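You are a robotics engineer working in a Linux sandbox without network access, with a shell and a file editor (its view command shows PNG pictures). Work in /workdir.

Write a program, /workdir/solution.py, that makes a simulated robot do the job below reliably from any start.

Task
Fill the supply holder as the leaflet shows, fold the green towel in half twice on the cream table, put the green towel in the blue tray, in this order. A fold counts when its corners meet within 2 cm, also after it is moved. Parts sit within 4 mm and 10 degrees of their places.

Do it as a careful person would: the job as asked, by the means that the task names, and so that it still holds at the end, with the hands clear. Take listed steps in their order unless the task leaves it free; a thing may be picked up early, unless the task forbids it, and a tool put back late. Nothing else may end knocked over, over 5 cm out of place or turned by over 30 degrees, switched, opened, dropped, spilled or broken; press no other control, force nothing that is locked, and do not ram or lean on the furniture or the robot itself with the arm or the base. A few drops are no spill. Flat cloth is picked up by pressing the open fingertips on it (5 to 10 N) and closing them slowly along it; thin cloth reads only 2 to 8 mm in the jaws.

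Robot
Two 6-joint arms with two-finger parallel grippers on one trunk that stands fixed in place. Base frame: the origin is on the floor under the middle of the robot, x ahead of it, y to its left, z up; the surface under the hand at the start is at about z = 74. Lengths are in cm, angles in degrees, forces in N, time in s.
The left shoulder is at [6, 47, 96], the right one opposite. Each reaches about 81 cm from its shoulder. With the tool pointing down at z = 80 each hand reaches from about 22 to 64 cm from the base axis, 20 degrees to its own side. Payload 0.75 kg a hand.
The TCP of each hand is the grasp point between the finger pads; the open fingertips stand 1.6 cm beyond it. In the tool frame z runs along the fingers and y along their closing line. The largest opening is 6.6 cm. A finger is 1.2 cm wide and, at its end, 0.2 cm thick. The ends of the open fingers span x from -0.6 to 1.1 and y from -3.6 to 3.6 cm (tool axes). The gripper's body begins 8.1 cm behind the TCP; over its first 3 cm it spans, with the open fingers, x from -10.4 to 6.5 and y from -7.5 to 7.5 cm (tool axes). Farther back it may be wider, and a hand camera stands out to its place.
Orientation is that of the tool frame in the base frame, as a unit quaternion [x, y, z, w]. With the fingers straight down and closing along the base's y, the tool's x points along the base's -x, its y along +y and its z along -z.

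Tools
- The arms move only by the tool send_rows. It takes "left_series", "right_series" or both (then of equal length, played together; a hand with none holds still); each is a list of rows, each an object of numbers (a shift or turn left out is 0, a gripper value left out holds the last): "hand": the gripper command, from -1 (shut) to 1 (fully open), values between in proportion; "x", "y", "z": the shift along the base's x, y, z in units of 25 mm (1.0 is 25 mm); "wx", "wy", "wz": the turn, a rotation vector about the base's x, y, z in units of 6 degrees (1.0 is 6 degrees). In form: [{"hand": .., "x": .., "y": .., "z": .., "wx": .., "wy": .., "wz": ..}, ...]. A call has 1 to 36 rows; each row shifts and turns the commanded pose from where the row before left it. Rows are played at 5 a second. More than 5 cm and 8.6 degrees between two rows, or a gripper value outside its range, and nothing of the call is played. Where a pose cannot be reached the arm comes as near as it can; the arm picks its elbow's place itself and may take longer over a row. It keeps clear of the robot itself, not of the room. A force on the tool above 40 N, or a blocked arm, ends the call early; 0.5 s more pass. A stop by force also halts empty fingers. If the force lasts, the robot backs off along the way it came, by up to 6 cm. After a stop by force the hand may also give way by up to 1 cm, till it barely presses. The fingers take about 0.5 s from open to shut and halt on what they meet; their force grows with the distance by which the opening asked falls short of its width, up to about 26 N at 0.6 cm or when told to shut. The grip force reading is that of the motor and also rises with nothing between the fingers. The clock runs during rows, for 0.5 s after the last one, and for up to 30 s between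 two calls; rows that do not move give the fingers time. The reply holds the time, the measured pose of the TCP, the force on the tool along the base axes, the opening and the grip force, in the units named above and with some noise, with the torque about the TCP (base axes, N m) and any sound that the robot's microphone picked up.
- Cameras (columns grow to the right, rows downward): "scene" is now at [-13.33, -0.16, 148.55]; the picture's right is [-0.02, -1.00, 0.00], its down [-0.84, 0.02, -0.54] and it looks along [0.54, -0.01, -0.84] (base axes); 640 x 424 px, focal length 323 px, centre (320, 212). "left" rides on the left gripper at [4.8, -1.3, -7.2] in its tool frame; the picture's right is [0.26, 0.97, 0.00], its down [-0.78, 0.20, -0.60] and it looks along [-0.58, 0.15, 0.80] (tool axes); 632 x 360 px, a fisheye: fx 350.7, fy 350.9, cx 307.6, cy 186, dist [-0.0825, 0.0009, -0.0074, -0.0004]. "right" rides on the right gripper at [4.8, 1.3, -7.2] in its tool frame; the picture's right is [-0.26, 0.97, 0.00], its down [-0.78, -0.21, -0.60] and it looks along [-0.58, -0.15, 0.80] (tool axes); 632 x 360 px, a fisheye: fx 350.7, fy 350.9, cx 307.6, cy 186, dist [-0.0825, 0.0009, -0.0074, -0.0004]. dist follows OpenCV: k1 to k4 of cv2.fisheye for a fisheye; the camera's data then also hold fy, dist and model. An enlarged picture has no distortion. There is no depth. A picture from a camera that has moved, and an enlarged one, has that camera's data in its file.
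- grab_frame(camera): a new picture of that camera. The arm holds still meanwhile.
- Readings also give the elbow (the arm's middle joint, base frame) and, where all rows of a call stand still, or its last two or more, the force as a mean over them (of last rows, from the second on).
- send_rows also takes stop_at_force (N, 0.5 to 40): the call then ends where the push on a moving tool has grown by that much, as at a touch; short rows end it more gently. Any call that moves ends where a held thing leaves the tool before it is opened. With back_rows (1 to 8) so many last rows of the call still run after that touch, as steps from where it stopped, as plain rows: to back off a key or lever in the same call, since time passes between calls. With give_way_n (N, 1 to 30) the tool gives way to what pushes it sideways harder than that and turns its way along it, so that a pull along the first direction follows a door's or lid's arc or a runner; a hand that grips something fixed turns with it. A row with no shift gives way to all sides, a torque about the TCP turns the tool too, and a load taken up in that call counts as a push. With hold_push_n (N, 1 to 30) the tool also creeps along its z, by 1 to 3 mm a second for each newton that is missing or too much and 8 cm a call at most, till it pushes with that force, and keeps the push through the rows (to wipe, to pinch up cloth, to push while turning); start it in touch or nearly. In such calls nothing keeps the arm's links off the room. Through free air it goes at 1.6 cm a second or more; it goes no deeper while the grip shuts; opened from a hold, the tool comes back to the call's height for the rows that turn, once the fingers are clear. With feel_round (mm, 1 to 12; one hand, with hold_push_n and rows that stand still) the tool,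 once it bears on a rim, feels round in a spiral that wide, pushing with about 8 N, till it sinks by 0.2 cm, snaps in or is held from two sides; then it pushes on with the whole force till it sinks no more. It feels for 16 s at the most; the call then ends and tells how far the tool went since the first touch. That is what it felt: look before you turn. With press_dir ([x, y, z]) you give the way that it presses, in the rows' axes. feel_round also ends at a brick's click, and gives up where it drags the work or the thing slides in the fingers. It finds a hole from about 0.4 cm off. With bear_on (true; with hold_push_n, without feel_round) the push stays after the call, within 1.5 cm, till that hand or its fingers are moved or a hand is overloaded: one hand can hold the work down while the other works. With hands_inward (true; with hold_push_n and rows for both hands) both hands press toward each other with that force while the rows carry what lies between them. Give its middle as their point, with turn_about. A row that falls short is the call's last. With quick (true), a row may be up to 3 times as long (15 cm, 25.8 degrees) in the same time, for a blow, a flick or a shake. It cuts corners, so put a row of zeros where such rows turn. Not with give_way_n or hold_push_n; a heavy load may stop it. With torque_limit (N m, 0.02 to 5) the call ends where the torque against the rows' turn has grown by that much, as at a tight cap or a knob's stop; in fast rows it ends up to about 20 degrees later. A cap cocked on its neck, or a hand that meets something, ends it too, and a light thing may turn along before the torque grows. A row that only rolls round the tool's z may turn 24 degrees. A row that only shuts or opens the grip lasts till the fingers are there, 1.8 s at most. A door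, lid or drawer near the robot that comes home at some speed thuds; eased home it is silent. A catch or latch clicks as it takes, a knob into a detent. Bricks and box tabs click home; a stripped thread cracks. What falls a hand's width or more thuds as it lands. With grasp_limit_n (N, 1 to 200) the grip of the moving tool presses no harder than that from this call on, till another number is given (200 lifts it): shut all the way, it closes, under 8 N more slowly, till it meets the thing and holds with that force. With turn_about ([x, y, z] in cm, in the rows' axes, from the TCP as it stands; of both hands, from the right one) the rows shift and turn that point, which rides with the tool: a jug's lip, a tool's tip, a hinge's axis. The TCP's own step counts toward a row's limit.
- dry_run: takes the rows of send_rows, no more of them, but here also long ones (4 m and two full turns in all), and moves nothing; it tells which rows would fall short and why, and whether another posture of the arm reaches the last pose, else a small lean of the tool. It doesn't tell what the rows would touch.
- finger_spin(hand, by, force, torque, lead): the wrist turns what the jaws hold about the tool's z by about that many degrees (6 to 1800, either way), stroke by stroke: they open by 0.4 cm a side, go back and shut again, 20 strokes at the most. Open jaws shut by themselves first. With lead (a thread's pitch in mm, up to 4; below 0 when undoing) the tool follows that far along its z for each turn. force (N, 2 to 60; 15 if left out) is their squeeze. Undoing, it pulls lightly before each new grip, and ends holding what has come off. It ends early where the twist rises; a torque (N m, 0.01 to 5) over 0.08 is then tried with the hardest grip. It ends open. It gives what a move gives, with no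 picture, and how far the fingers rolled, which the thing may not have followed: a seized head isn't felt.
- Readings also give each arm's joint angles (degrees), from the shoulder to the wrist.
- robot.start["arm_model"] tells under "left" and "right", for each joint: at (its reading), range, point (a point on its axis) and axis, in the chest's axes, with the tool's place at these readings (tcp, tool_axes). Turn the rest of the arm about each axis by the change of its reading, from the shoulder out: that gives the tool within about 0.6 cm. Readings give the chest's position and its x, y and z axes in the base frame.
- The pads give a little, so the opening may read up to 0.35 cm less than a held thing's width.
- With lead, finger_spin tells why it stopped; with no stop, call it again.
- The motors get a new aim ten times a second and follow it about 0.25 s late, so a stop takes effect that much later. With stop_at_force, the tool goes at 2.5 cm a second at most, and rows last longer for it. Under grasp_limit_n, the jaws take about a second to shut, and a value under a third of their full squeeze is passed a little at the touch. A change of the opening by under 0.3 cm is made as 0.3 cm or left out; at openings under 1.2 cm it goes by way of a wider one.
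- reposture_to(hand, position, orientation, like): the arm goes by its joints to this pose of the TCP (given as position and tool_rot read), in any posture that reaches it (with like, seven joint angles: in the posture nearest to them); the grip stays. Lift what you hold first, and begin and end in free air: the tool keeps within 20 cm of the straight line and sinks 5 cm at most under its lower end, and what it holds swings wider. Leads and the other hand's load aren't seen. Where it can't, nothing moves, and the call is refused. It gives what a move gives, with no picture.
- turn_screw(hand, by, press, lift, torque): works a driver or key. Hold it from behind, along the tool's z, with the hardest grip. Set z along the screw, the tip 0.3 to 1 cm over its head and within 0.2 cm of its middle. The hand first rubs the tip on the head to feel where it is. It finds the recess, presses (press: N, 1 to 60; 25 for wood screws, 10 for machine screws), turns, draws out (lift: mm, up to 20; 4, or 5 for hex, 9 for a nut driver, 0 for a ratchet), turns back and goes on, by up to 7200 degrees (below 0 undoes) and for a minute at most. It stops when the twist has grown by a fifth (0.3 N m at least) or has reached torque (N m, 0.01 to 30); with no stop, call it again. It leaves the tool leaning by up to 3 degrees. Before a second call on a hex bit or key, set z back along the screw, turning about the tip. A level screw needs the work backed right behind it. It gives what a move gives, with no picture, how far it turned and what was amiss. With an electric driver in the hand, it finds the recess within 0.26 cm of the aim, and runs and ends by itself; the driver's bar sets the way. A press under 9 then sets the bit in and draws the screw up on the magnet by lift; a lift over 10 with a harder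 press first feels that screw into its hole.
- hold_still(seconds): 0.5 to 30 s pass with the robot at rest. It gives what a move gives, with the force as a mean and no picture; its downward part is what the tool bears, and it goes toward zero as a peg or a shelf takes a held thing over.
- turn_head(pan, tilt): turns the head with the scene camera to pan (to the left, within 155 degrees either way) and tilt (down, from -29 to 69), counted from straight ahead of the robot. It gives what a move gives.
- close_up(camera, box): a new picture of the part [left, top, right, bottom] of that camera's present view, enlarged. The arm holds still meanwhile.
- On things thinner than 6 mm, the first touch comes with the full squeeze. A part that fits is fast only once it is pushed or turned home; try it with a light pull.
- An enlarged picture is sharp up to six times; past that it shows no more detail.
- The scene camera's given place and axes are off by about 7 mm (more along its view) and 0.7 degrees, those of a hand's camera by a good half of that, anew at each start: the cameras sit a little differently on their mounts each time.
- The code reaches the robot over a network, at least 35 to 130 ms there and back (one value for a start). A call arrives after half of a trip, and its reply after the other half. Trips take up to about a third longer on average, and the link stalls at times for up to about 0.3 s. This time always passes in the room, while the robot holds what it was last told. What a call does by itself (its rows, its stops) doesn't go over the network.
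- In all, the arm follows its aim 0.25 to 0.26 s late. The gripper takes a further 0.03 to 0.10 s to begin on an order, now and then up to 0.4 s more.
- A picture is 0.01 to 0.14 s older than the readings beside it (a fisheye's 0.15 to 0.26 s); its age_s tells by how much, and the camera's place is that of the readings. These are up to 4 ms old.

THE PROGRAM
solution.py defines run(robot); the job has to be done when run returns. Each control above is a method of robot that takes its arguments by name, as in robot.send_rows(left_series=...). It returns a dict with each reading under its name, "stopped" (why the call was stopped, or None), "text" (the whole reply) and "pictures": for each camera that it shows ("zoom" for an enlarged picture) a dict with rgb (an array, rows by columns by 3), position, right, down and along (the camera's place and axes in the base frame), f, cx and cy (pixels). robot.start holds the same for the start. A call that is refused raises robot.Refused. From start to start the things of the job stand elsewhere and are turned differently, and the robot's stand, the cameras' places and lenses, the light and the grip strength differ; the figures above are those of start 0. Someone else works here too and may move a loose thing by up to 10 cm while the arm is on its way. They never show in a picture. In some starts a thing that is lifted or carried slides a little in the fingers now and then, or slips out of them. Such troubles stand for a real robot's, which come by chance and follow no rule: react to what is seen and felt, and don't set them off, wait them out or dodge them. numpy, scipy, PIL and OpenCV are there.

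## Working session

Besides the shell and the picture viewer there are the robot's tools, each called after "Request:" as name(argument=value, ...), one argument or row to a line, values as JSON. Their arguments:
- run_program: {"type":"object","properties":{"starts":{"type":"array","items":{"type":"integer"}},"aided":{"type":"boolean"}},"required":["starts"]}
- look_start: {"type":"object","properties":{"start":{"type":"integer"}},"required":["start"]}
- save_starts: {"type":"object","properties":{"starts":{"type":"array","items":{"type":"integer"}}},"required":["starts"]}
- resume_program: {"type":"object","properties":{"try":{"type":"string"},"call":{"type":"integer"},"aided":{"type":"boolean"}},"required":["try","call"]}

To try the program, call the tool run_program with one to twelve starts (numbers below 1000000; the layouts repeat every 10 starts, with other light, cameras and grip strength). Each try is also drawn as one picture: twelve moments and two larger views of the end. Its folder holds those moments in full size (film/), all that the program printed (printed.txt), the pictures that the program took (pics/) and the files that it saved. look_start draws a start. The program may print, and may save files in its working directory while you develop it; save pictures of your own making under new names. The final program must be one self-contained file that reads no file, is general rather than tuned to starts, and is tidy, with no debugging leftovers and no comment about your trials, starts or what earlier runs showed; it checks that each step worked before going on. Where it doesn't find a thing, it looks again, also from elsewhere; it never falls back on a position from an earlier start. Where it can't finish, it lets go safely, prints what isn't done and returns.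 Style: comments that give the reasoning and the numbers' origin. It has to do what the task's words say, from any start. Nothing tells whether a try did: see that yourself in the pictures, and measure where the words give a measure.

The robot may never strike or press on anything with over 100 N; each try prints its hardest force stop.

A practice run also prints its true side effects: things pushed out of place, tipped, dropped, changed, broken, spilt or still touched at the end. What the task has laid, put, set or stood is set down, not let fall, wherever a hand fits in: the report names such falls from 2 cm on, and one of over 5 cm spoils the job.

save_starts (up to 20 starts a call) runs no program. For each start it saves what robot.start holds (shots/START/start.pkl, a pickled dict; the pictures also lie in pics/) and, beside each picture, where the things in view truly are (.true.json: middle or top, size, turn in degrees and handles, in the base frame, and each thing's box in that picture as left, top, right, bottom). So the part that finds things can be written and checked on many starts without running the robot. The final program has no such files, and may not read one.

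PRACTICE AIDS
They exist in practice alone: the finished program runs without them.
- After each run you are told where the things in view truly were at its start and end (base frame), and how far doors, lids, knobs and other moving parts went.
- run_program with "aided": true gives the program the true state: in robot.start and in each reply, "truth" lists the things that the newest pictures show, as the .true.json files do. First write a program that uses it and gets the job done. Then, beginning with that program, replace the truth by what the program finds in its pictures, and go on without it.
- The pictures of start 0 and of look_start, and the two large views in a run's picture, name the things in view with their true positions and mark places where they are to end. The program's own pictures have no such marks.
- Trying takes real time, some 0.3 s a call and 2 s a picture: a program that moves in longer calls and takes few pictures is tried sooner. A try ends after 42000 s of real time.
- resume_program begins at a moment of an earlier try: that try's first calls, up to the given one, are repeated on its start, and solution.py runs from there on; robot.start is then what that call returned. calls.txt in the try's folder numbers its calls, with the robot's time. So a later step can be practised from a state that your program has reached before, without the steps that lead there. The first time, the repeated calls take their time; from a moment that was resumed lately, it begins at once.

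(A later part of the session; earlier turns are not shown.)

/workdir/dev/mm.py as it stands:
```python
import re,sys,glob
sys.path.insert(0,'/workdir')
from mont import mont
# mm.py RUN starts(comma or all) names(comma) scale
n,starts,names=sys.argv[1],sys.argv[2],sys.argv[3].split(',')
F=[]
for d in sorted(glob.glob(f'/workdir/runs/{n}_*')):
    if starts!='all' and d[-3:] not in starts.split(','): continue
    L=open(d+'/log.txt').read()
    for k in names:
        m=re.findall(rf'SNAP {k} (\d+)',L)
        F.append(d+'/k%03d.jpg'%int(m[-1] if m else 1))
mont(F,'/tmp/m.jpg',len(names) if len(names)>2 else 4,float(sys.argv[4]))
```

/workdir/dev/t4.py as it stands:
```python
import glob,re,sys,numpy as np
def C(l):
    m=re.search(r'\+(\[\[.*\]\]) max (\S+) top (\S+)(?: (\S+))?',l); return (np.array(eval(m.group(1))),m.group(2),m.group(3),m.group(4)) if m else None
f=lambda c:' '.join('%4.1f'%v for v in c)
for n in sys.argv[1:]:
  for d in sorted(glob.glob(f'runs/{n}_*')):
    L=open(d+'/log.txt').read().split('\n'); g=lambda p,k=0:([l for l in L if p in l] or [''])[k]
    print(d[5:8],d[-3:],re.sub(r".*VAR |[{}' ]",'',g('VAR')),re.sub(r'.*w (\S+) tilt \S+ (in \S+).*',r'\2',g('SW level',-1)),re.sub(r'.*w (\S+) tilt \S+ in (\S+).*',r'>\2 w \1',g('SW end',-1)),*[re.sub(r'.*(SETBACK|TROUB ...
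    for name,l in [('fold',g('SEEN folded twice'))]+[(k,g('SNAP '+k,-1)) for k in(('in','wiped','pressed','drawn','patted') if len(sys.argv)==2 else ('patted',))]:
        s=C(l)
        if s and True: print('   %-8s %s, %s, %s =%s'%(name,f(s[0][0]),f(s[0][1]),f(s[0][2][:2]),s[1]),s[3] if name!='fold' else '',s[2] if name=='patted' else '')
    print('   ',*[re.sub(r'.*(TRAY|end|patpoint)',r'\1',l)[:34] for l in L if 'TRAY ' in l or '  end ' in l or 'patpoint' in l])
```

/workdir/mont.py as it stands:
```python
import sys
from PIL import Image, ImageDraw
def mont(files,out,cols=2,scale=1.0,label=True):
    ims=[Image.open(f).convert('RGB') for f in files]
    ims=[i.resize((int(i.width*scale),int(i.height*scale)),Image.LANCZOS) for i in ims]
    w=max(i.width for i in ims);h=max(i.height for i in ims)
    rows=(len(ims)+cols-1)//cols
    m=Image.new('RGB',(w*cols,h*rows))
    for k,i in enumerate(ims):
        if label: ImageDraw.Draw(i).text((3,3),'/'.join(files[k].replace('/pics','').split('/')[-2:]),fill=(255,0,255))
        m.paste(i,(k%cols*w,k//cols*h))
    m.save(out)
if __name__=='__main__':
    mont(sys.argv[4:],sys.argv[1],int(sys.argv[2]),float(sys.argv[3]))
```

Request:
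run_program(
  starts=[470,471,472,473,474,475,476,477,478,479,468,469],
  aided=true,
)

```text
start 470: the program ran to its end; ended at 287 s after 224 calls; force stops 0; side effects: none; picture: runs/105_start470/film.png
truly, at the start (base frame, cm): green wire spool middle [43.4, 43.1, 75.5], turned -92.0 degrees; red wire spool middle [40.3, 54.5, 75.5], turned -176.0 degrees; black wire spool middle [36.3, 27.5, 75.5], turned -26.0 degrees; glue bottle middle [49.8, 50.3, 77.9], turned -51.0 degrees; blue fuse jar middle [36.3, 34.7, 76.1], turned -118.0 degrees; yellow grease pot middle [34.6, 42.6, 75.6], turned 12.0 degrees; green towel middle [42.1, 2.2, 74.1], its own corners [[26.1, 21.8, 74.1], [29.5, -18.2, 74.1], [57.2, -16.9, 74.1], [53.8, 23.0, 74.1]], 100% lying open; cream table top [60.0, 1.5, 74.0], turned -90.0 degrees; towel tray top [45.0, -33.0, 74.4], turned -90.0 degrees; blue tray middle [45.0, -33.0, 75.7], turned -90.0 degrees; leaflet middle [75.4, 29.7, 87.3], turned -102.0 degrees
truly, at the end (base frame, cm): green wire spool middle [43.4, 43.1, 75.5], turned -92.0 degrees; red wire spool middle [40.3, 54.5, 75.5], turned -176.0 degrees; black wire spool middle [36.3, 27.5, 75.5], turned -26.0 degrees; glue bottle middle [49.8, 50.3, 77.9], turned -51.0 degrees; blue fuse jar middle [36.3, 34.7, 76.1], turned -118.0 degrees; yellow grease pot middle [34.6, 42.6, 75.6], turned 12.0 degrees; green towel middle [42.2, -32.7, 74.8], its own corners [[32.6, -38.5, 76.4], [32.8, -38.1, 76.4], [34.1, -39.5, 75.2], [32.7, -37.1, 75.3]], 27% lying open; cream table top [60.0, 1.5, 74.0], turned -90.0 degrees; towel tray top [45.4, -32.5, 74.4], turned -91.0 degrees; blue tray middle [45.4, -32.5, 75.7], turned -91.0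 degrees
All done.

start 471: the program ran to its end; ended at 293 s after 224 calls; force stops 0; side effects: none; picture: runs/105_start471/film.png
truly, at the start (base frame, cm): green wire spool middle [42.2, 47.9, 75.5], turned -106.0 degrees; red wire spool middle [43.5, 39.5, 75.5], turned 169.0 degrees; black wire spool middle [41.1, 29.8, 75.5], turned 156.0 degrees; glue bottle middle [32.7, 34.9, 77.9], turned -107.0 degrees; blue fuse jar middle [29.2, 43.0, 76.1], turned 176.0 degrees; yellow grease pot middle [32.2, 53.2, 75.6], turned 138.0 degrees; green towel middle [50.4, 0.6, 74.1], its own corners [[35.0, 20.6, 74.1], [37.2, -19.4, 74.1], [64.9, -19.0, 74.1], [62.7, 21.1, 74.1]], 100% lying open; cream table top [60.0, 1.5, 74.0], turned -90.0 degrees; towel tray top [45.0, -33.0, 74.4], turned -90.0 degrees; blue tray middle [45.0, -33.0, 75.7], turned -90.0 degrees; leaflet middle [76.0, 32.2, 87.3], turned -95.0 degrees
truly, at the end (base frame, cm): green wire spool middle [42.2, 47.9, 75.5], turned -106.0 degrees; red wire spool middle [43.5, 39.5, 75.5], turned 169.0 degrees; black wire spool middle [41.1, 29.8, 75.5], turned 156.0 degrees; glue bottle middle [32.7, 34.9, 77.9], turned -107.0 degrees; blue fuse jar middle [29.2, 43.0, 76.1], turned 176.0 degrees; yellow grease pot middle [32.2, 53.2, 75.6], turned 138.0 degrees; green towel middle [42.3, -32.6, 74.9], its own corners [[32.5, -37.5, 75.8], [32.9, -38.2, 75.6], [33.9, -39.0, 75.1], [32.5, -37.1, 75.4]], 26% lying open; cream table top [60.0, 1.5, 74.0], turned -90.0 degrees; towel tray top [45.2, -32.7, 74.4], turned -91.0 degrees; blue tray middle [45.2, -32.7, 75.7], turned -91.0 degrees
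All done.

start 472: the program ran to its end; ended at 288 s after 221 calls; force stops 0; side effects: none; picture: runs/105_start472/film.png
truly, at the start (base frame, cm): green wire spool middle [55.9, 51.4, 75.5], turned 69.0 degrees; red wire spool middle [49.5, 28.3, 75.5], turned -66.0 degrees; black wire spool middle [38.4, 42.5, 75.5], turned -151.0 degrees; glue bottle middle [38.4, 33.8, 77.9], turned 65.0 degrees; blue fuse jar middle [33.7, 53.8, 76.1], turned 80.0 degrees; yellow grease pot middle [43.2, 53.1, 75.6], turned -28.0 degrees; green towel middle [51.9, 0.5, 74.1], its own corners [[34.6, 18.9, 74.1], [40.8, -20.8, 74.1], [68.3, -17.5, 74.1], [62.1, 22.1, 74.1]], 100% lying open; cream table top [65.0, 1.5, 74.0], turned -90.0 degrees; towel tray top [50.0, -33.0, 74.4], turned -90.0 degrees; blue tray middle [50.0, -33.0, 75.7], turned -90.0 degrees
truly, at the end (base frame, cm): green wire spool middle [55.9, 51.4, 75.5], turned 69.0 degrees; red wire spool middle [49.5, 28.3, 75.5], turned -66.0 degrees; black wire spool middle [38.4, 42.5, 75.5], turned -151.0 degrees; glue bottle middle [38.4, 33.8, 77.9], turned 65.0 degrees; blue fuse jar middle [33.7, 53.8, 76.1], turned 80.0 degrees; yellow grease pot middle [43.2, 53.1, 75.6], turned -28.0 degrees; green towel middle [49.6, -32.6, 74.7], its own corners [[38.7, -37.9, 74.7], [39.5, -38.0, 74.9], [40.3, -38.3, 75.6], [39.3, -37.5, 74.5]], 27% lying open; cream table top [65.0, 1.5, 74.0], turned -90.0 degrees; towel tray top [50.1, -32.4, 74.4], turned -91.0 degrees; blue tray middle [50.1, -32.4, 75.7], turned -91.0 degrees
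All done.

start 473: the program ran to its end; ended at 284 s after 221 calls; force stops 0; side effects: none; picture: runs/105_start473/film.png
truly, at the start (base frame, cm): green wire spool middle [32.6, 54.3, 75.5], turned -175.0 degrees; red wire spool middle [37.7, 35.2, 75.5], turned -91.0 degrees; black wire spool middle [39.2, 27.8, 75.5], turned 89.0 degrees; glue bottle middle [47.2, 51.1, 77.9], turned -42.0 degrees; blue fuse jar middle [44.4, 42.1, 76.1], turned -132.0 degrees; yellow grease pot middle [30.3, 42.2, 75.6], turned -99.0 degrees; green towel middle [46.2, -1.3, 74.1], its own corners [[30.3, 18.3, 74.1], [33.5, -21.7, 74.1], [61.2, -20.5, 74.1], [58.0, 19.5, 74.1]], 100% lying open; cream table top [60.0, 1.5, 74.0], turned -90.0 degrees; towel tray top [45.0, -33.0, 74.4], turned -90.0 degrees; blue tray middle [45.0, -33.0, 75.7], turned -90.0 degrees
truly, at the end (base frame, cm): green wire spool middle [32.6, 54.3, 75.5], turned -175.0 degrees; red wire spool middle [37.7, 35.2, 75.5], turned -91.0 degrees; black wire spool middle [39.2, 27.8, 75.5], turned 89.0 degrees; glue bottle middle [47.2, 51.1, 77.9], turned -42.0 degrees; blue fuse jar middle [44.4, 42.1, 76.1], turned -132.0 degrees; yellow grease pot middle [30.3, 42.2, 75.6], turned -99.0 degrees; green towel middle [46.2, -32.8, 74.8], its own corners [[35.3, -38.3, 74.7], [36.6, -38.9, 74.8], [37.5, -39.4, 75.3], [35.6, -37.8, 74.5]], 28% lying open; cream table top [60.0, 1.5, 74.0], turned -90.0 degrees; towel tray top [45.3, -32.5, 74.4], turned -91.0 degrees; blue tray middle [45.3, -32.5, 75.7], turned -91.0 degrees
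All done.

start 474: the program ran to its end; ended at 285 s after 225 calls; force stops 0; side effects: none; picture: runs/105_start474/film.png
truly, at the start (base frame, cm): green wire spool middle [44.1, 29.9, 75.5], turned 84.0 degrees; red wire spool middle [34.8, 27.6, 75.5], turned 148.0 degrees; black wire spool middle [34.0, 43.8, 75.5], turned 72.0 degrees; glue bottle middle [42.9, 53.7, 77.9], turned -149.0 degrees; blue fuse jar middle [55.1, 51.4, 76.1], turned 86.0 degrees; yellow grease pot middle [30.4, 36.1, 75.6], turned 148.0 degrees; green towel middle [47.6, -1.1, 74.1], its own corners [[31.8, 18.6, 74.1], [34.8, -21.4, 74.1], [62.5, -20.3, 74.1], [59.5, 19.7, 74.1]], 100% lying open; cream table top [60.0, 1.5, 74.0], turned -90.0 degrees; towel tray top [45.0, -33.0, 74.4], turned -90.0 degrees
truly, at the end (base frame, cm): green wire spool middle [44.1, 29.9, 75.5], turned 84.0 degrees; red wire spool middle [34.8, 27.6, 75.5], turned 148.0 degrees; black wire spool middle [34.0, 43.8, 75.5], turned 72.0 degrees; glue bottle middle [42.9, 53.7, 77.9], turned -149.0 degrees; blue fuse jar middle [55.1, 51.4, 76.1], turned 86.0 degrees; yellow grease pot middle [30.4, 36.1, 75.6], turned 148.0 degrees; green towel middle [41.5, -33.2, 75.0], its own corners [[33.1, -37.8, 78.3], [33.7, -32.0, 75.7], [33.0, -39.7, 75.5], [32.9, -37.2, 77.8]], 26% lying open; cream table top [60.0, 1.5, 74.0], turned -90.0 degrees; towel tray top [45.7, -32.5, 74.4], turned -92.0 degrees; blue tray middle [45.7, -32.5, 75.7], turned -92.0 degrees
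All done.

start 475: the program ran to its end; ended at 289 s after 221 calls; force stops 0; side effects: none; picture: runs/105_start475/film.png
truly, at the start (base frame, cm): green wire spool middle [48.8, 53.8, 75.5], turned -96.0 degrees; red wire spool middle [43.5, 30.4, 75.5], turned 112.0 degrees; black wire spool middle [36.6, 29.2, 75.5], turned -179.0 degrees; glue bottle middle [39.0, 47.2, 77.9], turned -130.0 degrees; blue fuse jar middle [27.7, 30.0, 76.1], turned -71.0 degrees; yellow grease pot middle [38.1, 39.0, 75.6], turned 31.0 degrees; green towel middle [50.7, 0.0, 74.1], its own corners [[35.8, 20.4, 74.1], [37.0, -19.7, 74.1], [64.7, -19.9, 74.1], [63.5, 20.2, 74.1]], 100% lying open; cream table top [60.0, 1.5, 74.0], turned -90.0 degrees; towel tray top [45.0, -33.0, 74.4], turned -90.0 degrees; blue tray middle [45.0, -33.0, 75.7], turned -90.0 degrees
truly, at the end (base frame, cm): green wire spool middle [48.8, 53.8, 75.5], turned -96.0 degrees; red wire spool middle [43.5, 30.4, 75.5], turned 112.0 degrees; black wire spool middle [36.6, 29.2, 75.5], turned -179.0 degrees; glue bottle middle [39.0, 47.2, 77.9], turned -130.0 degrees; blue fuse jar middle [27.7, 30.0, 76.1], turned -71.0 degrees; yellow grease pot middle [38.1, 39.0, 75.6], turned 31.0 degrees; green towel middle [44.4, -32.6, 74.7], its own corners [[33.2, -38.3, 74.5], [33.8, -37.9, 74.8], [35.7, -38.7, 75.9], [35.0, -38.5, 74.5]], 27% lying open; cream table top [60.0, 1.5, 74.0], turned -90.0 degrees; towel tray top [45.2, -32.3, 74.4], turned -92.0 degrees; blue tray middle [45.2, -32.3, 75.7], turned -92.0 degrees
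All done.

start 476: the program ran to its end; ended at 279 s after 222 calls; force stops 0; side effects: none; picture: runs/105_start476/film.png
truly, at the start (base frame, cm): green wire spool middle [37.6, 50.0, 75.5], turned 9.0 degrees; red wire spool middle [33.7, 41.1, 75.5], turned 110.0 degrees; black wire spool middle [39.0, 30.3, 75.5], turned -22.0 degrees; glue bottle middle [30.3, 33.9, 77.9], turned 122.0 degrees; blue fuse jar middle [26.6, 51.7, 76.1], turned -160.0 degrees; yellow grease pot middle [26.2, 41.6, 75.6], turned 119.0 degrees; green towel middle [43.9, 1.6, 74.1], its own corners [[30.1, 22.7, 74.1], [29.3, -17.4, 74.1], [57.0, -19.0, 74.1], [57.8, 21.1, 74.1]], 100% lying open; cream table top [55.0, 1.5, 74.0], turned -90.0 degrees; towel tray top [40.0, -33.0, 74.4], turned -90.0 degrees; leaflet middle [71.9, 22.1, 87.3], turned -93.0 degrees; blue tray middle [40.0, -33.0, 75.7], turned -90.0 degrees
truly, at the end (base frame, cm): green wire spool middle [37.6, 50.0, 75.5], turned 9.0 degrees; red wire spool middle [33.7, 41.1, 75.5], turned 110.0 degrees; black wire spool middle [39.0, 30.3, 75.5], turned -22.0 degrees; glue bottle middle [30.3, 33.9, 77.9], turned 122.0 degrees; blue fuse jar middle [26.6, 51.7, 76.1], turned -160.0 degrees; yellow grease pot middle [26.2, 41.6, 75.6], turned 119.0 degrees; green towel middle [39.7, -32.6, 74.8], its own corners [[28.6, -38.3, 74.7], [29.6, -37.8, 74.8], [31.1, -38.5, 75.6], [29.0, -37.6, 74.5]], 27% lying open; cream table top [55.0, 1.5, 74.0], turned -90.0 degrees; towel tray top [40.1, -32.6, 74.4], turned -91.0 degrees; blue tray middle [40.1, -32.6, 75.7], turned -91.0 degrees
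All done.

start 477: the program ran to its end; ended at 282 s after 221 calls; force stops 0; side effects: none; picture: runs/105_start477/film.png
truly, at the start (base frame, cm): green wire spool middle [46.6, 47.5, 75.5], turned 171.0 degrees; red wire spool middle [42.5, 29.1, 75.5], turned -100.0 degrees; black wire spool middle [51.5, 30.7, 75.5], turned -166.0 degrees; glue bottle middle [49.1, 37.0, 77.9], turned -175.0 degrees; blue fuse jar middle [42.7, 37.4, 76.1], turned 32.0 degrees; yellow grease pot middle [62.8, 51.9, 75.6], turned 32.0 degrees; green towel middle [52.9, -1.1, 74.1], its own corners [[37.2, 18.7, 74.1], [40.0, -21.3, 74.1], [67.7, -20.4, 74.1], [64.9, 19.6, 74.1]], 100% lying open; cream table top [70.0, 1.5, 74.0], turned -90.0 degrees; towel tray top [55.0, -33.0, 74.4], turned -90.0 degrees; blue tray middle [55.0, -33.0, 75.7], turned -90.0 degrees
truly, at the end (base frame, cm): green wire spool middle [46.6, 47.5, 75.5], turned 171.0 degrees; red wire spool middle [42.5, 29.1, 75.5], turned -100.0 degrees; black wire spool middle [51.5, 30.7, 75.5], turned -166.0 degrees; glue bottle middle [49.1, 37.0, 77.9], turned -175.0 degrees; blue fuse jar middle [42.7, 37.4, 76.1], turned 32.0 degrees; yellow grease pot middle [62.8, 51.9, 75.6], turned 32.0 degrees; green towel middle [54.4, -32.8, 74.8], its own corners [[43.3, -38.1, 74.7], [44.6, -38.4, 74.8], [45.2, -38.6, 75.8], [43.6, -37.3, 74.5]], 27% lying open; cream table top [70.0, 1.5, 74.0], turned -90.0 degrees; towel tray top [55.6, -32.2, 74.4], turned -92.0 degrees
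All done.

start 478: the program ran to its end; ended at 293 s after 224 calls; force stops 0; side effects: none; picture: runs/105_start478/film.png
truly, at the start (base frame, cm): green wire spool middle [39.6, 51.2, 75.5], turned 84.0 degrees; red wire spool middle [38.2, 42.1, 75.5], turned 133.0 degrees; black wire spool middle [41.4, 32.9, 75.5], turned 86.0 degrees; glue bottle middle [31.3, 30.3, 77.9], turned 83.0 degrees; blue fuse jar middle [29.2, 47.0, 76.1], turned -40.0 degrees; yellow grease pot middle [50.5, 53.5, 75.6], turned 106.0 degrees; green towel middle [48.8, 1.0, 74.1], its own corners [[30.9, 18.9, 74.1], [38.4, -20.6, 74.1], [65.8, -16.5, 74.1], [58.3, 22.9, 74.1]], 100% lying open; cream table top [60.0, 1.5, 74.0], turned -90.0 degrees; towel tray top [45.0, -33.0, 74.4], turned -90.0 degrees; blue tray middle [45.0, -33.0, 75.7], turned -90.0 degrees
truly, at the end (base frame, cm): green wire spool middle [39.6, 51.2, 75.5], turned 84.0 degrees; red wire spool middle [38.2, 42.1, 75.5], turned 133.0 degrees; black wire spool middle [41.4, 32.9, 75.5], turned 86.0 degrees; glue bottle middle [31.3, 30.3, 77.9], turned 83.0 degrees; blue fuse jar middle [29.2, 47.0, 76.1], turned -40.0 degrees; yellow grease pot middle [50.5, 53.5, 75.6], turned 106.0 degrees; green towel middle [43.3, -33.0, 74.8], its own corners [[32.6, -38.1, 74.6], [32.8, -37.9, 74.8], [33.8, -38.6, 75.7], [32.7, -37.6, 74.5]], 27% lying open; cream table top [60.0, 1.5, 74.0], turned -90.0 degrees; towel tray top [45.3, -32.4, 74.4], turned -92.0 degrees; blue tray middle [45.3, -32.4, 75.7], turned -92.0 degrees
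All done.

start 479: the program ran to its end; ended at 283 s after 224 calls; force stops 0; side effects: none; picture: runs/105_start479/film.png
truly, at the start (base frame, cm): green wire spool middle [34.6, 45.2, 75.5], turned -155.0 degrees; red wire spool middle [45.6, 41.2, 75.5], turned 103.0 degrees; black wire spool middle [43.0, 30.4, 75.5], turned 171.0 degrees; glue bottle middle [30.0, 38.4, 77.9], turned 22.0 degrees; blue fuse jar middle [39.7, 55.9, 76.1], turned 141.0 degrees; yellow grease pot middle [34.3, 28.7, 75.6], turned -28.0 degrees; green towel middle [44.9, -0.4, 74.1], its own corners [[27.9, 18.3, 74.1], [33.4, -21.4, 74.1], [60.9, -18.7, 74.1], [55.5, 21.0, 74.1]], 100% lying open; cream table top [60.0, 1.5, 74.0], turned -90.0 degrees; towel tray top [45.0, -33.0, 74.4], turned -90.0 degrees; blue tray middle [45.0, -33.0, 75.7], turned -90.0 degrees
truly, at the end (base frame, cm): green wire spool middle [34.6, 45.2, 75.5], turned -155.0 degrees; red wire spool middle [45.6, 41.2, 75.5], turned 103.0 degrees; black wire spool middle [43.0, 30.4, 75.5], turned 171.0 degrees; glue bottle middle [30.0, 38.4, 77.9], turned 22.0 degrees; blue fuse jar middle [39.7, 55.9, 76.1], turned 141.0 degrees; yellow grease pot middle [34.3, 28.7, 75.6], turned -28.0 degrees; green towel middle [43.3, -32.6, 74.8], its own corners [[32.9, -38.4, 74.6], [33.6, -38.3, 74.8], [34.3, -38.3, 75.4], [32.9, -37.8, 74.5]], 27% lying open; cream table top [60.0, 1.5, 74.0], turned -90.0 degrees; towel tray top [45.6, -32.5, 74.4], turned -92.0 degrees; blue tray middle [45.6, -32.5, 75.7], turned -92.0 degrees
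All done.

start 468: the program ran to its end; ended at 282 s after 221 calls; force stops 0; side effects: none; picture: runs/105_start468/film.png
truly, at the start (base frame, cm): green wire spool middle [39.7, 51.2, 75.5], turned 84.0 degrees; red wire spool middle [38.2, 42.1, 75.5], turned 133.0 degrees; black wire spool middle [41.4, 32.9, 75.5], turned 86.0 degrees; glue bottle middle [31.3, 30.3, 77.9], turned 83.0 degrees; blue fuse jar middle [29.2, 47.0, 76.1], turned -40.0 degrees; yellow grease pot middle [50.6, 53.5, 75.6], turned 106.0 degrees; green towel middle [48.8, 1.0, 74.1], its own corners [[30.9, 18.8, 74.1], [38.3, -20.6, 74.1], [65.7, -16.5, 74.1], [58.3, 22.9, 74.1]], 100% lying open; cream table top [60.0, 1.5, 74.0], turned -90.0 degrees; towel tray top [45.0, -33.0, 74.4], turned -90.0 degrees; blue tray middle [45.0, -33.0, 75.7], turned -90.0 degrees
truly, at the end (base frame, cm): green wire spool middle [39.7, 51.2, 75.5], turned 84.0 degrees; red wire spool middle [38.2, 42.1, 75.5], turned 133.0 degrees; black wire spool middle [41.4, 32.9, 75.5], turned 86.0 degrees; glue bottle middle [31.3, 30.3, 77.9], turned 83.0 degrees; blue fuse jar middle [29.2, 47.0, 76.1], turned -40.0 degrees; yellow grease pot middle [50.6, 53.5, 75.6], turned 106.0 degrees; green towel middle [45.6, -32.9, 74.8], its own corners [[34.9, -39.1, 74.7], [35.5, -38.5, 74.8], [37.4, -39.1, 75.6], [35.4, -38.6, 74.5]], 27% lying open; cream table top [60.0, 1.5, 74.0], turned -90.0 degrees; towel tray top [45.3, -32.5, 74.4], turned -92.0 degrees; blue tray middle [45.3, -32.5, 75.7], turned -92.0 degrees
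All done.

start 469: the program ran to its end; ended at 295 s after 224 calls; force stops 0; side effects: none; picture: runs/105_start469/film.png
truly, at the start (base frame, cm): green wire spool middle [34.6, 45.2, 75.5], turned -155.0 degrees; red wire spool middle [45.6, 41.2, 75.5], turned 103.0 degrees; black wire spool middle [43.0, 30.4, 75.5], turned 171.0 degrees; glue bottle middle [30.0, 38.4, 77.9], turned 22.0 degrees; blue fuse jar middle [39.7, 55.9, 76.1], turned 141.0 degrees; yellow grease pot middle [34.3, 28.7, 75.6], turned -28.0 degrees; green towel middle [44.9, -0.4, 74.1], its own corners [[27.9, 18.3, 74.1], [33.4, -21.4, 74.1], [60.9, -18.7, 74.1], [55.5, 21.0, 74.1]], 100% lying open; cream table top [60.0, 1.5, 74.0], turned -90.0 degrees; towel tray top [45.0, -33.0, 74.4], turned -90.0 degrees; blue tray middle [45.0, -33.0, 75.7], turned -90.0 degrees
truly, at the end (base frame, cm): green wire spool middle [34.6, 45.2, 75.5], turned -155.0 degrees; red wire spool middle [45.6, 41.2, 75.5], turned 103.0 degrees; black wire spool middle [43.0, 30.4, 75.5], turned 171.0 degrees; glue bottle middle [30.0, 38.4, 77.9], turned 22.0 degrees; blue fuse jar middle [39.7, 55.9, 76.1], turned 141.0 degrees; yellow grease pot middle [34.3, 28.7, 75.6], turned -28.0 degrees; green towel middle [44.1, -32.5, 74.7], its own corners [[33.0, -38.1, 74.6], [33.6, -37.5, 74.8], [35.2, -38.2, 75.4], [34.4, -38.2, 74.5]], 27% lying open; cream table top [60.0, 1.5, 74.0], turned -90.0 degrees; towel tray top [45.5, -32.3, 74.4], turned -92.0 degrees; blue tray middle [45.5, -32.3, 75.7], turned -92.0 degrees
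All done.
```

```bash
cd /workdir; python3 dev/t4.py 105; grep -h -E "squeegee" runs/105*/log.txt | cut -c1-160; python3 dev/mm.py 105 470,473,474,475,476,468 in,dropped,pressed,drawn 0.62
```

```text
105 468 gx:6.3,slack:-2.5,lean:35,sq:0,pin:4.6,stay:1,in:4 in 4.68 >5.13 w 1.1
   fold      0.5 -0.4  0.2,  0.5 -0.9  1.3,  0.3 -1.3 =1.7  
   in        0.5 -0.6  0.2,  0.5 -1.0  1.2,  0.4 -1.4 =1.6 0.97 
   pressed   0.5 -0.5  0.2,  0.3 -1.4  1.2,  0.3 -1.4 =1.9 6.6 
   drawn     0.6 -0.5  0.1,  0.1 -2.5  1.1,  0.5 -0.5 =2.7 6.6 
   patted    0.5 -0.6  0.1,  0.0 -2.5  0.9,  0.5 -0.5 =2.7 0.0 77.5
    end -8.72894856106237 patpoint [-7.2 -5.4  0.4] [-6.09 - TRAY [0.3 0.5] [-10.4  -6.6]
105 469 gx:6.3,slack:-3.7,lean:12,sq:2,pin:4.6,stay:1,in:4 in 4.55 >5.08 w 1.15
   fold      0.4 -0.5  0.2,  0.5 -0.9  1.2,  0.0 -1.4 =1.6  
   in        0.5 -0.5  0.2,  0.4 -1.0  1.0,  0.2 -1.4 =1.5 1.03 
   wiped     0.5 -0.6  0.2,  0.5 -1.2  1.6,  0.2 -1.5 =2.1 1.6 
   pressed   0.5 -0.5  0.2,  0.6 -1.5  1.3,  0.2 -1.4 =2.1 6.57 
   drawn     0.6 -0.6  0.2,  0.1 -2.3  0.8,  0.0 -1.4 =2.4 6.57 
   patted    0.6 -0.6  0.2,  0.0 -2.3  0.8,  0.0 -1.4 =2.4 0.0 76.8
    end -10.558897814584713 patpoint [-7.45 -5.5   0.4 ] [-7.9 TRAY [0.5 0.7] [-12.5  -5.8]
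105 470 gx:4,slack:-3.7,lean:12,sq:2,pin:4.6,stay:1,in:4 in 4.57 >4.77 w 0.31
   fold      0.1 -0.5  0.2,  0.1 -1.0  1.1,  0.1 -1.5 =1.5  
   in        0.1 -0.5  0.2,  0.1 -1.2  0.8,  0.3 -1.5 =1.6 0.31 
   wiped     0.2 -0.8  0.4, -1.0 -2.7  3.0,  0.7 -0.6 =4.2 0.34 
   pressed   0.1 -0.8  0.2, -0.9 -2.6  2.0,  0.7 -0.7 =3.4 6.6 
   drawn     0.3 -0.3 -0.1, -1.0 -1.6 -1.4,  0.5  0.0 =2.3 6.6 
   patted    0.5 -0.2  0.0, -0.8 -1.4 -1.3,  1.5  0.0 =2.7 0.0 77.4
    end -17.111156586171454 patpoint [-5.49 -3.82  0.4 ] [-6.8 TRAY [0.4 0.5] [-12.8  -6. ]
105 471 gx:4,slack:-3.7,lean:35,sq:2,pin:4.6,stay:1,in:4 in 4.65 >4.99 w 0.67
   fold      0.4 -0.3  0.2,  0.1 -0.7  0.9,  0.2 -1.4 =1.4  
   in        0.4 -0.3  0.3,  0.1 -0.8  0.5,  0.4 -1.3 =1.4 0.4 
   wiped    -0.1 -1.4  0.9, -0.8 -1.9  2.8,  0.7 -0.5 =3.5 0.4 
   pressed   0.0 -1.3  1.0, -0.7 -1.7  3.0,  0.7 -0.4 =3.6 6.55 
   drawn     0.0 -0.6 -0.9, -0.7 -1.5 -1.6,  0.7  0.0 =2.3 6.55 
   patted   -0.5 -0.4 -0.2, -1.4 -1.5 -0.8,  0.4  0.0 =2.4 0.0 77.4
    end -17.654538491443375 patpoint [-6.09 -3.78  0.4 ] [-7.3 TRAY [0.2 0.3] [-12.7  -4.8]
105 472 gx:4,slack:-3.7,lean:35,sq:0,pin:4.6,stay:1,in:4 in 4.85 >5.32 w 0.93
   fold     -0.2 -0.6  0.3, -0.3 -1.1  0.9,  0.3 -1.5 =1.5  
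   in       -0.2 -0.7  0.0, -0.3 -1.1  0.4,  0.3 -1.5 =1.6 0.37 
   pressed  -0.2 -0.6  0.0, -0.3 -1.0  0.3,  0.3 -1.4 =1.5 6.54 
   drawn    -0.2 -0.7  0.2, -0.5 -1.6  1.2,  0.3 -0.5 =2.1 6.54 
   patted   -0.1 -0.8  0.2, -0.5 -1.5  0.9,  0.3 -0.6 =1.8 0.0 76.7
    end -9.766633882448069 patpoint [-7.37 -4.61  0.4 ] [-9.4 TRAY [0.1 0.6] [-11.4  -5.5]
105 473 gx:4,slack:-2.5,lean:35,sq:0,pin:4.6,stay:1,in:4 in 4.45 >4.79 w 1.11
   fold     -0.3 -0.4  0.1, -0.5 -0.8  0.6,  0.2 -1.3 =1.3  
   in       -0.2 -0.4  0.1, -0.4 -0.8  0.2,  0.4 -1.2 =1.3 1.0 
   pressed  -0.2 -0.4  0.1, -0.4 -0.9  0.4,  0.4 -1.2 =1.3 6.55 
   drawn    -0.5 -1.4  0.1, -1.0 -2.3  0.9,  0.5 -0.3 =2.7 6.55 
   patted   -0.5 -1.3  0.1, -1.0 -2.2  0.7,  0.5 -0.3 =2.6 0.0 77.0
    end -8.654746769098477 patpoint [-7.01 -4.65  0.4 ] [-7.4 TRAY [0.3 0.5] [-10.   -5.8]
105 474 gx:4,slack:-3.7,lean:12,sq:2,pin:4.6,stay:1,in:4 in 4.81 >5.02 w 0.92
   fold      6.4 -1.7  0.3,  0.2 -0.9  0.5,  0.3 -1.3 =6.6  
   in        6.4 -1.3  0.0, -0.2 -1.5  0.9,  0.3 -1.2 =6.7 0.36 
   wiped     6.4 -1.4  0.1,  0.0 -1.3  0.5,  0.3 -1.3 =6.6 0.92 
   pressed   6.4 -1.4  0.1,  0.0 -1.3  0.2,  0.3 -1.3 =6.6 6.6 
   drawn     6.0 -0.4 -2.4, -1.7  0.0 -2.9,  0.6  0.1 =7.7 6.6 
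   patted    6.1 -0.3 -2.2, -1.6  0.1 -2.9,  0.6  0.2 =7.7 0.0 78.2
    end -11.934545145635713 patpoint [-5.32 -5.02  0.4 ] [-8.1 TRAY [0.7 0.5] [-12.6  -5.3]
105 475 gx:4,slack:-2.5,lean:35,sq:0,pin:4.6,stay:1,in:4 in 4.5 >5.0 w 1.1
   fold      0.3  0.1  0.2,  0.4 -0.3  1.4,  0.1 -1.5 =1.9  
   in        0.4  0.1  0.0,  0.6 -0.3  0.8,  0.3 -1.4 =1.7 1.0 
   pressed   0.4  0.1  0.0,  0.5 -0.2  0.7,  0.3 -1.4 =1.6 6.57 
   drawn     0.4 -0.6  0.3, -0.4 -2.6  1.7, -0.2 -1.7 =3.1 6.56 
   patted    0.4 -0.6  0.3, -0.4 -2.4  1.4, -0.2 -1.7 =2.8 0.0 76.8
    end -9.055493715327806 patpoint [-8.66 -4.92  0.4 ] [-8.8 TRAY [0.2 0.7] [-12.  -6.]
105 476 gx:6.3,slack:-2.5,lean:35,sq:0,pin:4.6,stay:1,in:4 in 4.58 >5.03 w 1.0
   fold      0.5 -0.4  0.2,  0.3 -0.7  1.1,  0.3 -1.5 =1.5  
   in        0.4 -0.4  0.4,  0.2 -0.8  1.2,  0.4 -1.5 =1.6 0.72 
   pressed   0.4 -0.4  0.3,  0.3 -0.9  1.2,  0.4 -1.5 =1.6 6.6 
   drawn     0.5 -0.9  0.1,  0.0 -2.5  1.3,  0.6 -0.3 =2.8 6.6 
   patted    0.5 -1.0  0.1, -0.1 -2.4  0.9,  0.6 -0.4 =2.6 0.0 77.3
    end -8.763501082938967 patpoint [-7.91 -4.36  0.4 ] [-7.4 TRAY [0.1 0.4] [-11.5  -5.7]
105 477 gx:4,slack:-3.7,lean:12,sq:0,pin:4.6,stay:1,in:4 in 4.46 >4.95 w 1.14
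   fold     -0.2 -0.9  0.2, -0.2 -1.2  0.7,  0.5 -1.3 =1.4  
   in       -0.1 -0.9  0.1,  0.0 -1.2  0.7,  0.5 -1.3 =1.4 0.34 
   pressed  -0.1 -0.9  0.1,  0.0 -1.3  0.9,  0.5 -1.3 =1.6 6.57 
   drawn    -0.3 -1.3  0.1, -0.5 -1.9  1.3,  0.8 -0.3 =2.5 6.57 
   patted   -0.3 -1.2  0.1, -0.6 -1.8  1.0,  0.8 -0.3 =2.4 0.0 76.9
    end -10.292373908589372 patpoint [-7.95 -4.84  0.4 ] [-9.0 TRAY [-55.  33.] [ 43.3 -38.1]
105 478 gx:4,slack:-3.7,lean:12,sq:2,pin:4.6,stay:1,in:4 in 4.67 >5.39 w 1.0
   fold      0.5  0.0  0.2,  0.2 -0.5  1.1,  0.1 -1.3 =1.4  
   in        0.5  0.0  0.5,  0.2 -0.5  0.8,  0.2 -1.3 =1.5 0.35 
   wiped     0.5 -0.1  0.3,  0.3 -0.2  0.6,  0.2 -1.3 =1.3 0.38 
   pressed   0.4  0.0  0.3,  0.2 -0.2  0.4,  0.1 -1.2 =1.3 6.59 
   drawn     0.3 -0.4  0.1, -0.5 -1.5  1.0,  0.5 -0.2 =2.2 6.59 
   patted    0.2 -0.3  0.1, -0.5 -1.2  1.0,  0.4 -0.1 =1.9 0.0 76.7
    end -12.716665525578994 patpoint [-7.38 -4.38  0.4 ] [-9.5 TRAY [0.3 0.6] [-12.7  -5.7]
105 479 gx:6.3,slack:-3.7,lean:12,sq:2,pin:4.6,stay:1,in:4 in 4.56 >5.05 w 1.15
   fold      0.2 -0.8  0.2,  0.3 -1.2  1.2,  0.2 -1.3 =1.7  
   in        0.2 -0.9  0.3,  0.4 -1.2  1.1,  0.4 -1.3 =1.7 1.04 
   wiped     0.1 -1.0  0.2,  0.4 -1.2  0.5,  0.3 -1.3 =1.4 1.4 
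   pressed   0.2 -0.8  0.3,  0.6 -1.3  0.6,  0.4 -1.1 =1.6 6.57 
   drawn     0.1 -0.8  0.0,  0.1 -1.5  0.2,  0.6 -0.1 =1.7 6.57 
   patted    0.1 -0.7  0.2,  0.2 -1.4  0.7,  0.6 -0.1 =1.6 0.0 76.7
    end -12.199996907893398 patpoint [-6.28 -4.85  0.4 ] [-7.9 TRAY [0.6 0.5] [-12.7  -5.9]
[572]   squeegee -10.786842156249609 1.6 4.6 [2.8, 9.9, -1.2] None
[588]   squeegee -14.011619654560054 0.34 5.2 [3.6, 1.7, -2.1] None
[574]   squeegee -13.567677443550906 0.4 3.3 [1.9, 0.3, -0.7] None
[561]   squeegee -12.140409696756842 0.92 4.1 [1.8, 9.3, -0.6] None
[613]   squeegee -11.679275209766145 0.38 10.0 [0.8, 8.4, -0.7] None
[556]   squeegee -12.20968892080816 1.4 3.1 [3.1, 8.8, 0.1] None
```

View /tmp/m.jpg

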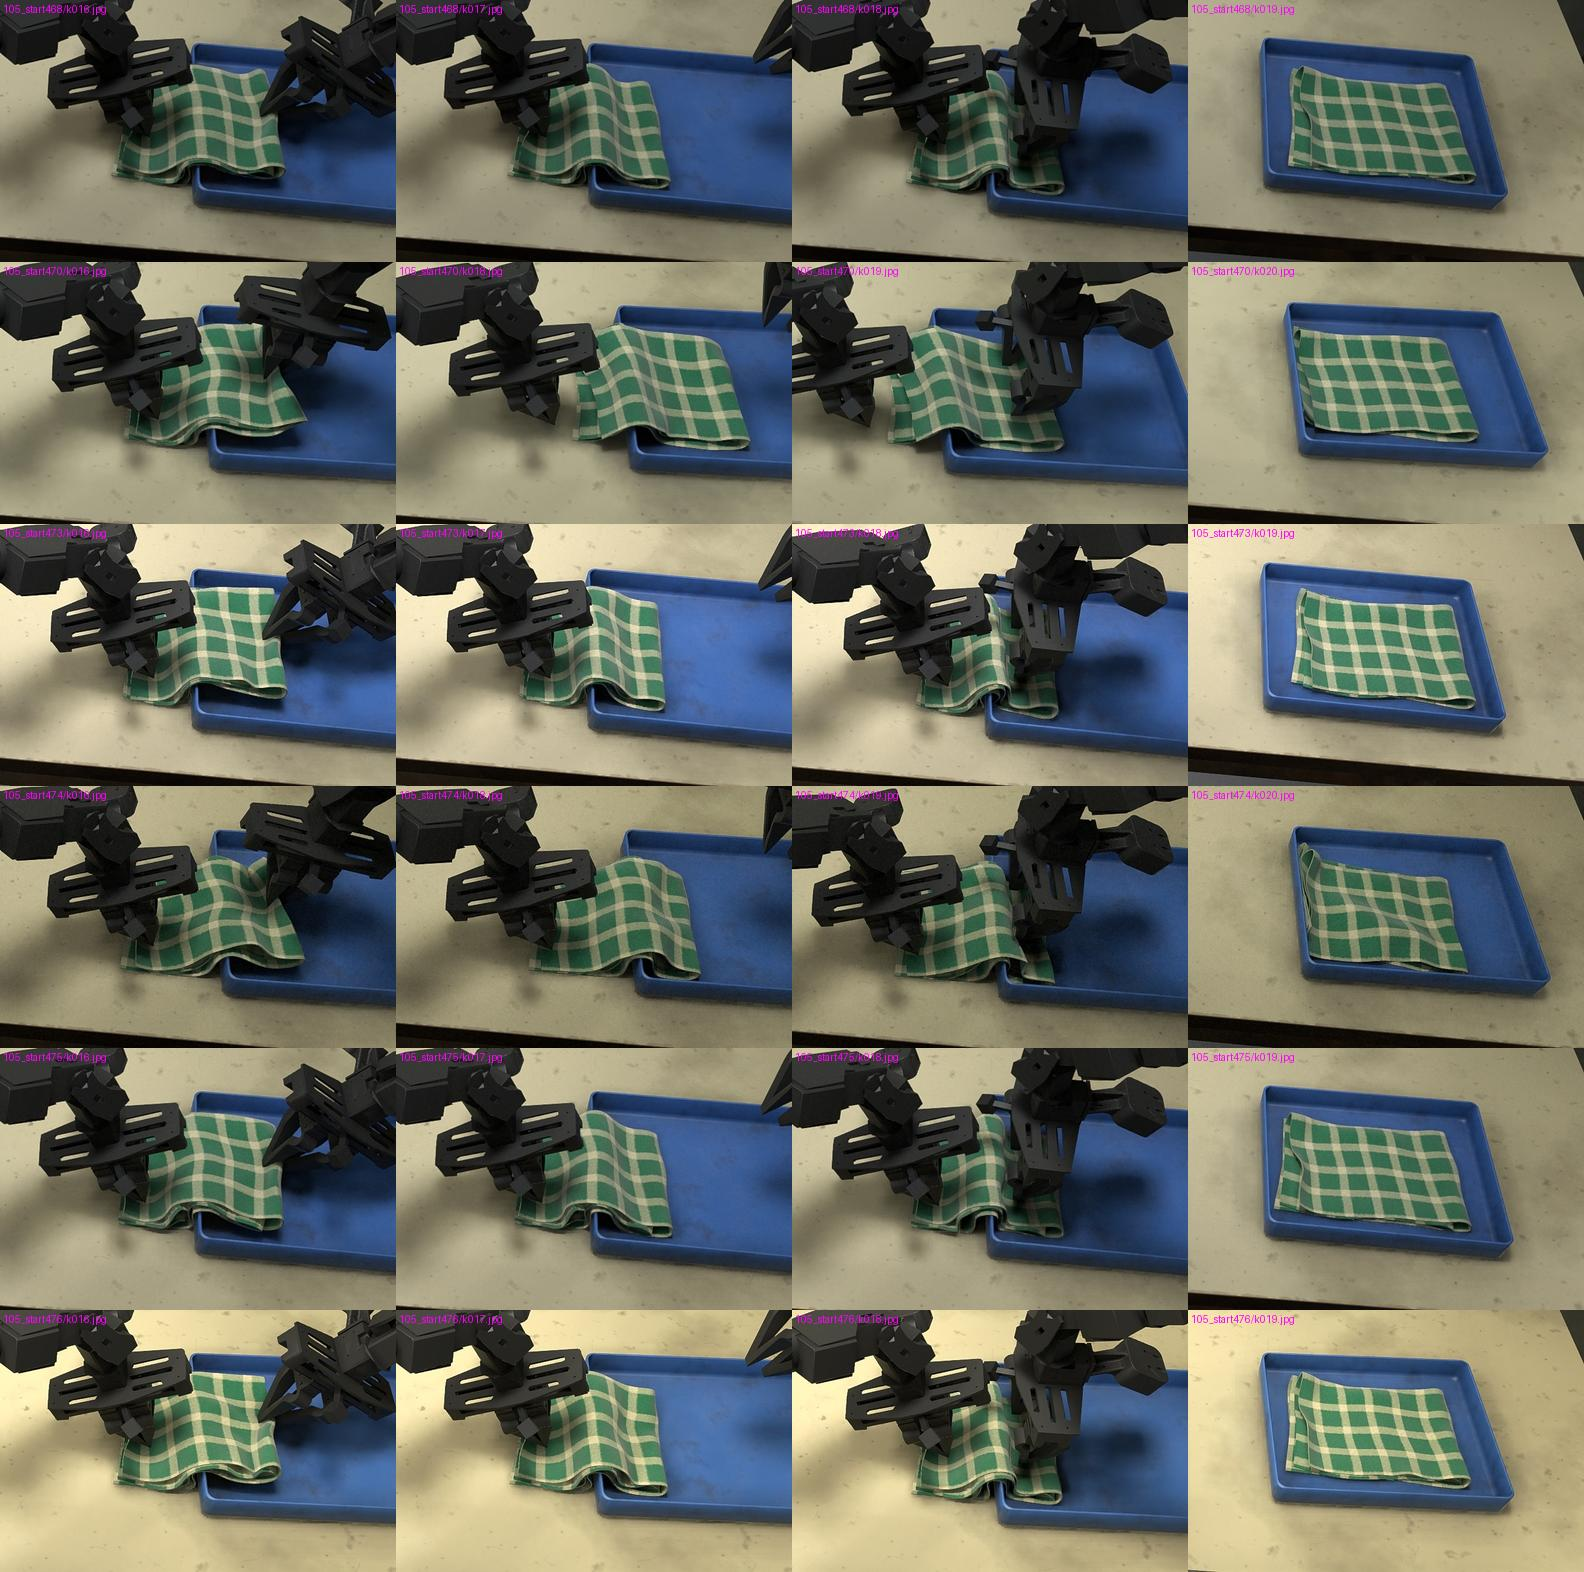

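```bash
cd /workdir && grep -E "PINCH|HANG|SEEN|SW |HUNG|dragged|turn|down|LET|REC|guided" runs/105_start474/log.txt | head -24| cut -c1-210; grep -h guided runs/105_*/log.txt | awk 'NR%3==0' | cut -c1-100; cd runs/105_start474; python3 ../../mont.py /tmp/m.jpg 4 0.7 k001.jpg k002.jpg k003.jpg k004.jpg k005.jpg k006.jpg k007.jpg k008.jpg
```

```text
[22] SEEN flat [28.85 40.39] [ 33.1  18.5  35.9 -21.7  63.8 -20.6  60.6  19.3] [31.8, 18.6, 74.1]+[[3.0, -40.0, 0.0], [30.7, -38.9, 0.0], [27.7, 1.1, 0.0]] max 49.6 top 74.2
[107] PINCH [ 2.6 -2.   3.4 -1.3]
[118] HANG [ 2.1 -1.1 -0.3] [ 0.8 -1.4  0.3] [0.26, 0.24]
[161] SEEN folded once [15.38 40.27] [ 32.7  21.9  33.4 -19.5  47.6 -19.3  47.1  20.9] [31.3, 22.0, 74.2]+[[0.6, -40.1, 0.0], [1.0, -41.4, -0.1], [0.3, -1.3, -0.1]] max 41.4 top 75.6
[213] SEEN folded once [14.89 40.21] [ 32.6  21.9  33.6 -19.4  47.7 -18.8  46.9  21. ] [31.2, 22.0, 74.2]+[[1.0, -40.0, 0.0], [1.4, -41.3, -0.1], [0.3, -1.3, -0.1]] max 41.3 top 75.3
[226]   SW level w 6.08 tilt 1.8 in 5.5 out -0.57 F 1.6 17.4 T 0.63
[227] REC level 0 6.08 [31.2, 22.0, 74.2]+[[1.3, -39.9, 0.0], [1.7, -41.1, -0.1], [0.3, -1.3, -0.1]] max 41.1 top 75.3
[239]   SW end w 0.26 tilt 9.3 in 5.79 out 5.53 F 4.4 16.7 T 0.03
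[240] REC shut 1 0.26 [31.0, 21.5, 74.2]+[[3.2, -37.8, 3.3], [5.1, -39.4, 0.0], [0.4, -1.3, -0.1]] max 39.7 top 77.5
[276]   guided [39.16 -3.46 74.57] [-3.1, 6.4, 9.6]
[288] SNAP HUNG 4 [32.2, 1.5, 74.2]+[[0.0, -28.4, 19.1], [2.8, -33.4, 14.9], [0.2, -1.3, -0.1]] max 36.7 top 93.3 0.24 [ 38.57 -27.95  90.15]
[289] dragged 0 [32.2, 1.5, 74.2]+[[0.0, -28.4, 19.1], [2.8, -33.4, 14.9], [0.2, -1.3, -0.1]] max 36.7 top 93.3
[289]   turn -5.2 end [39.6   0.33 74.  ]
[308]   down [-0.39 -3.68  1.45]
[319] REC pinned 2 0.24 [32.2, 1.5, 74.1]+[[5.7, -1.8, 1.5], [0.7, -7.2, 0.8], [0.3, -1.3, 0.0]] max 7.4 top 77.8
[332] REC opened 3 6.44 [32.8, 0.8, 74.1]+[[6.1, -1.5, 0.3], [0.9, -5.2, 3.4], [0.3, -1.3, 0.0]] max 7.1 top 77.6
[340] SNAP LET 6 [32.7, 0.7, 74.1]+[[6.2, -1.5, 0.3], [0.2, -1.2, 1.8], [0.3, -1.3, 0.0]] max 6.4 top 77.5 0.0 [ 37.17 -21.44  88.82]
[354] REC pat 4 0.0 [32.8, 0.9, 74.2]+[[6.4, -1.7, 0.2], [0.3, -0.8, 0.1], [0.3, -1.3, -0.2]] max 6.6 top 77.6
[363] SEEN folded twice [14.81 19.75] [ 34.    0.6  32.  -19.8  47.8 -19.2  48.5  -1.8] [32.7, 0.8, 74.1]+[[6.4, -1.7, 0.3], [0.2, -0.9, 0.5], [0.3, -1.3, 0.0]] max 6.6 top 77.5
[425] SEEN folded twice [14.6 19.6] [ 33.6  10.3  33.5 -10.1  47.7  -9.   48.2   9.4] [32.4, 10.5, 74.2]+[[6.4, -1.2, 0.2], [0.0, -1.0, 0.4], [0.3, -1.3, -0.1]] max 6.5 top 76.6
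[445] SEEN folded twice [14.55 19.78] [33.7 10.4 33.3 -9.9 47.8 -9.  48.2  9.4] [32.4, 10.5, 74.2]+[[6.4, -1.2, 0.2], [0.0, -1.0, 0.4], [0.3, -1.3, -0.1]] max 6.5 top 76.6
[494]   SW level w 5.28 tilt 5.4 in 4.81 out -0.44 F 6.2 15.6 T 0.4
[495] REC level 5 5.28 [32.8, 9.9, 74.3]+[[6.3, -1.2, 0.1], [-0.1, -1.0, 0.7], [0.3, -1.2, -0.2]] max 6.4 top 76.6
[510]   SW end w 0.92 tilt 8.5 in 5.02 out 4.11 F 7.5 17.3 T -0.07
[518]   guided 4.4574392478137375 0.11336875685036318 [-3.1, 8.8, 7.1]
[550]   guided 4.346274651187921 0.04227876971366129 [-3.2, 8.5, 8.1]
[560]   guided 3.717113066280189 0.1289614313163554 [-3.2, 5.2, 7.8]
[543]   guided 4.017146524730323 0.14825914391704487 [-2.1, 5.3, 8.9]
[547]   guided 4.102798711817673 0.08893995933986787 [-3.4, 7.1, 6.9]
[517]   guided 4.175566828708297 0.10831043868827805 [-4.4, 7.3, 7.9]
[544]   guided 3.9613433824088586 0.19056478828072443 [-1.8, 4.5, 8.8]
[525]   guided 4.597649716949642 0.17708653818598918 [-3.4, 6.9, 8.8]
[543]   guided 4.475350897647779 0.0015334316580322138 [-4.8, 10.3, 8.4]
[506]   guided 3.808161925445863 0.2816273012921897 [-3.2, 4.2, 8.5]
[591]   guided 4.174995663487776 0.16216727862914126 [-2.4, 6.1, 7.5]
[536]   guided 4.149398135345642 0.07854884610678425 [-1.9, 3.7, 7.7]
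```

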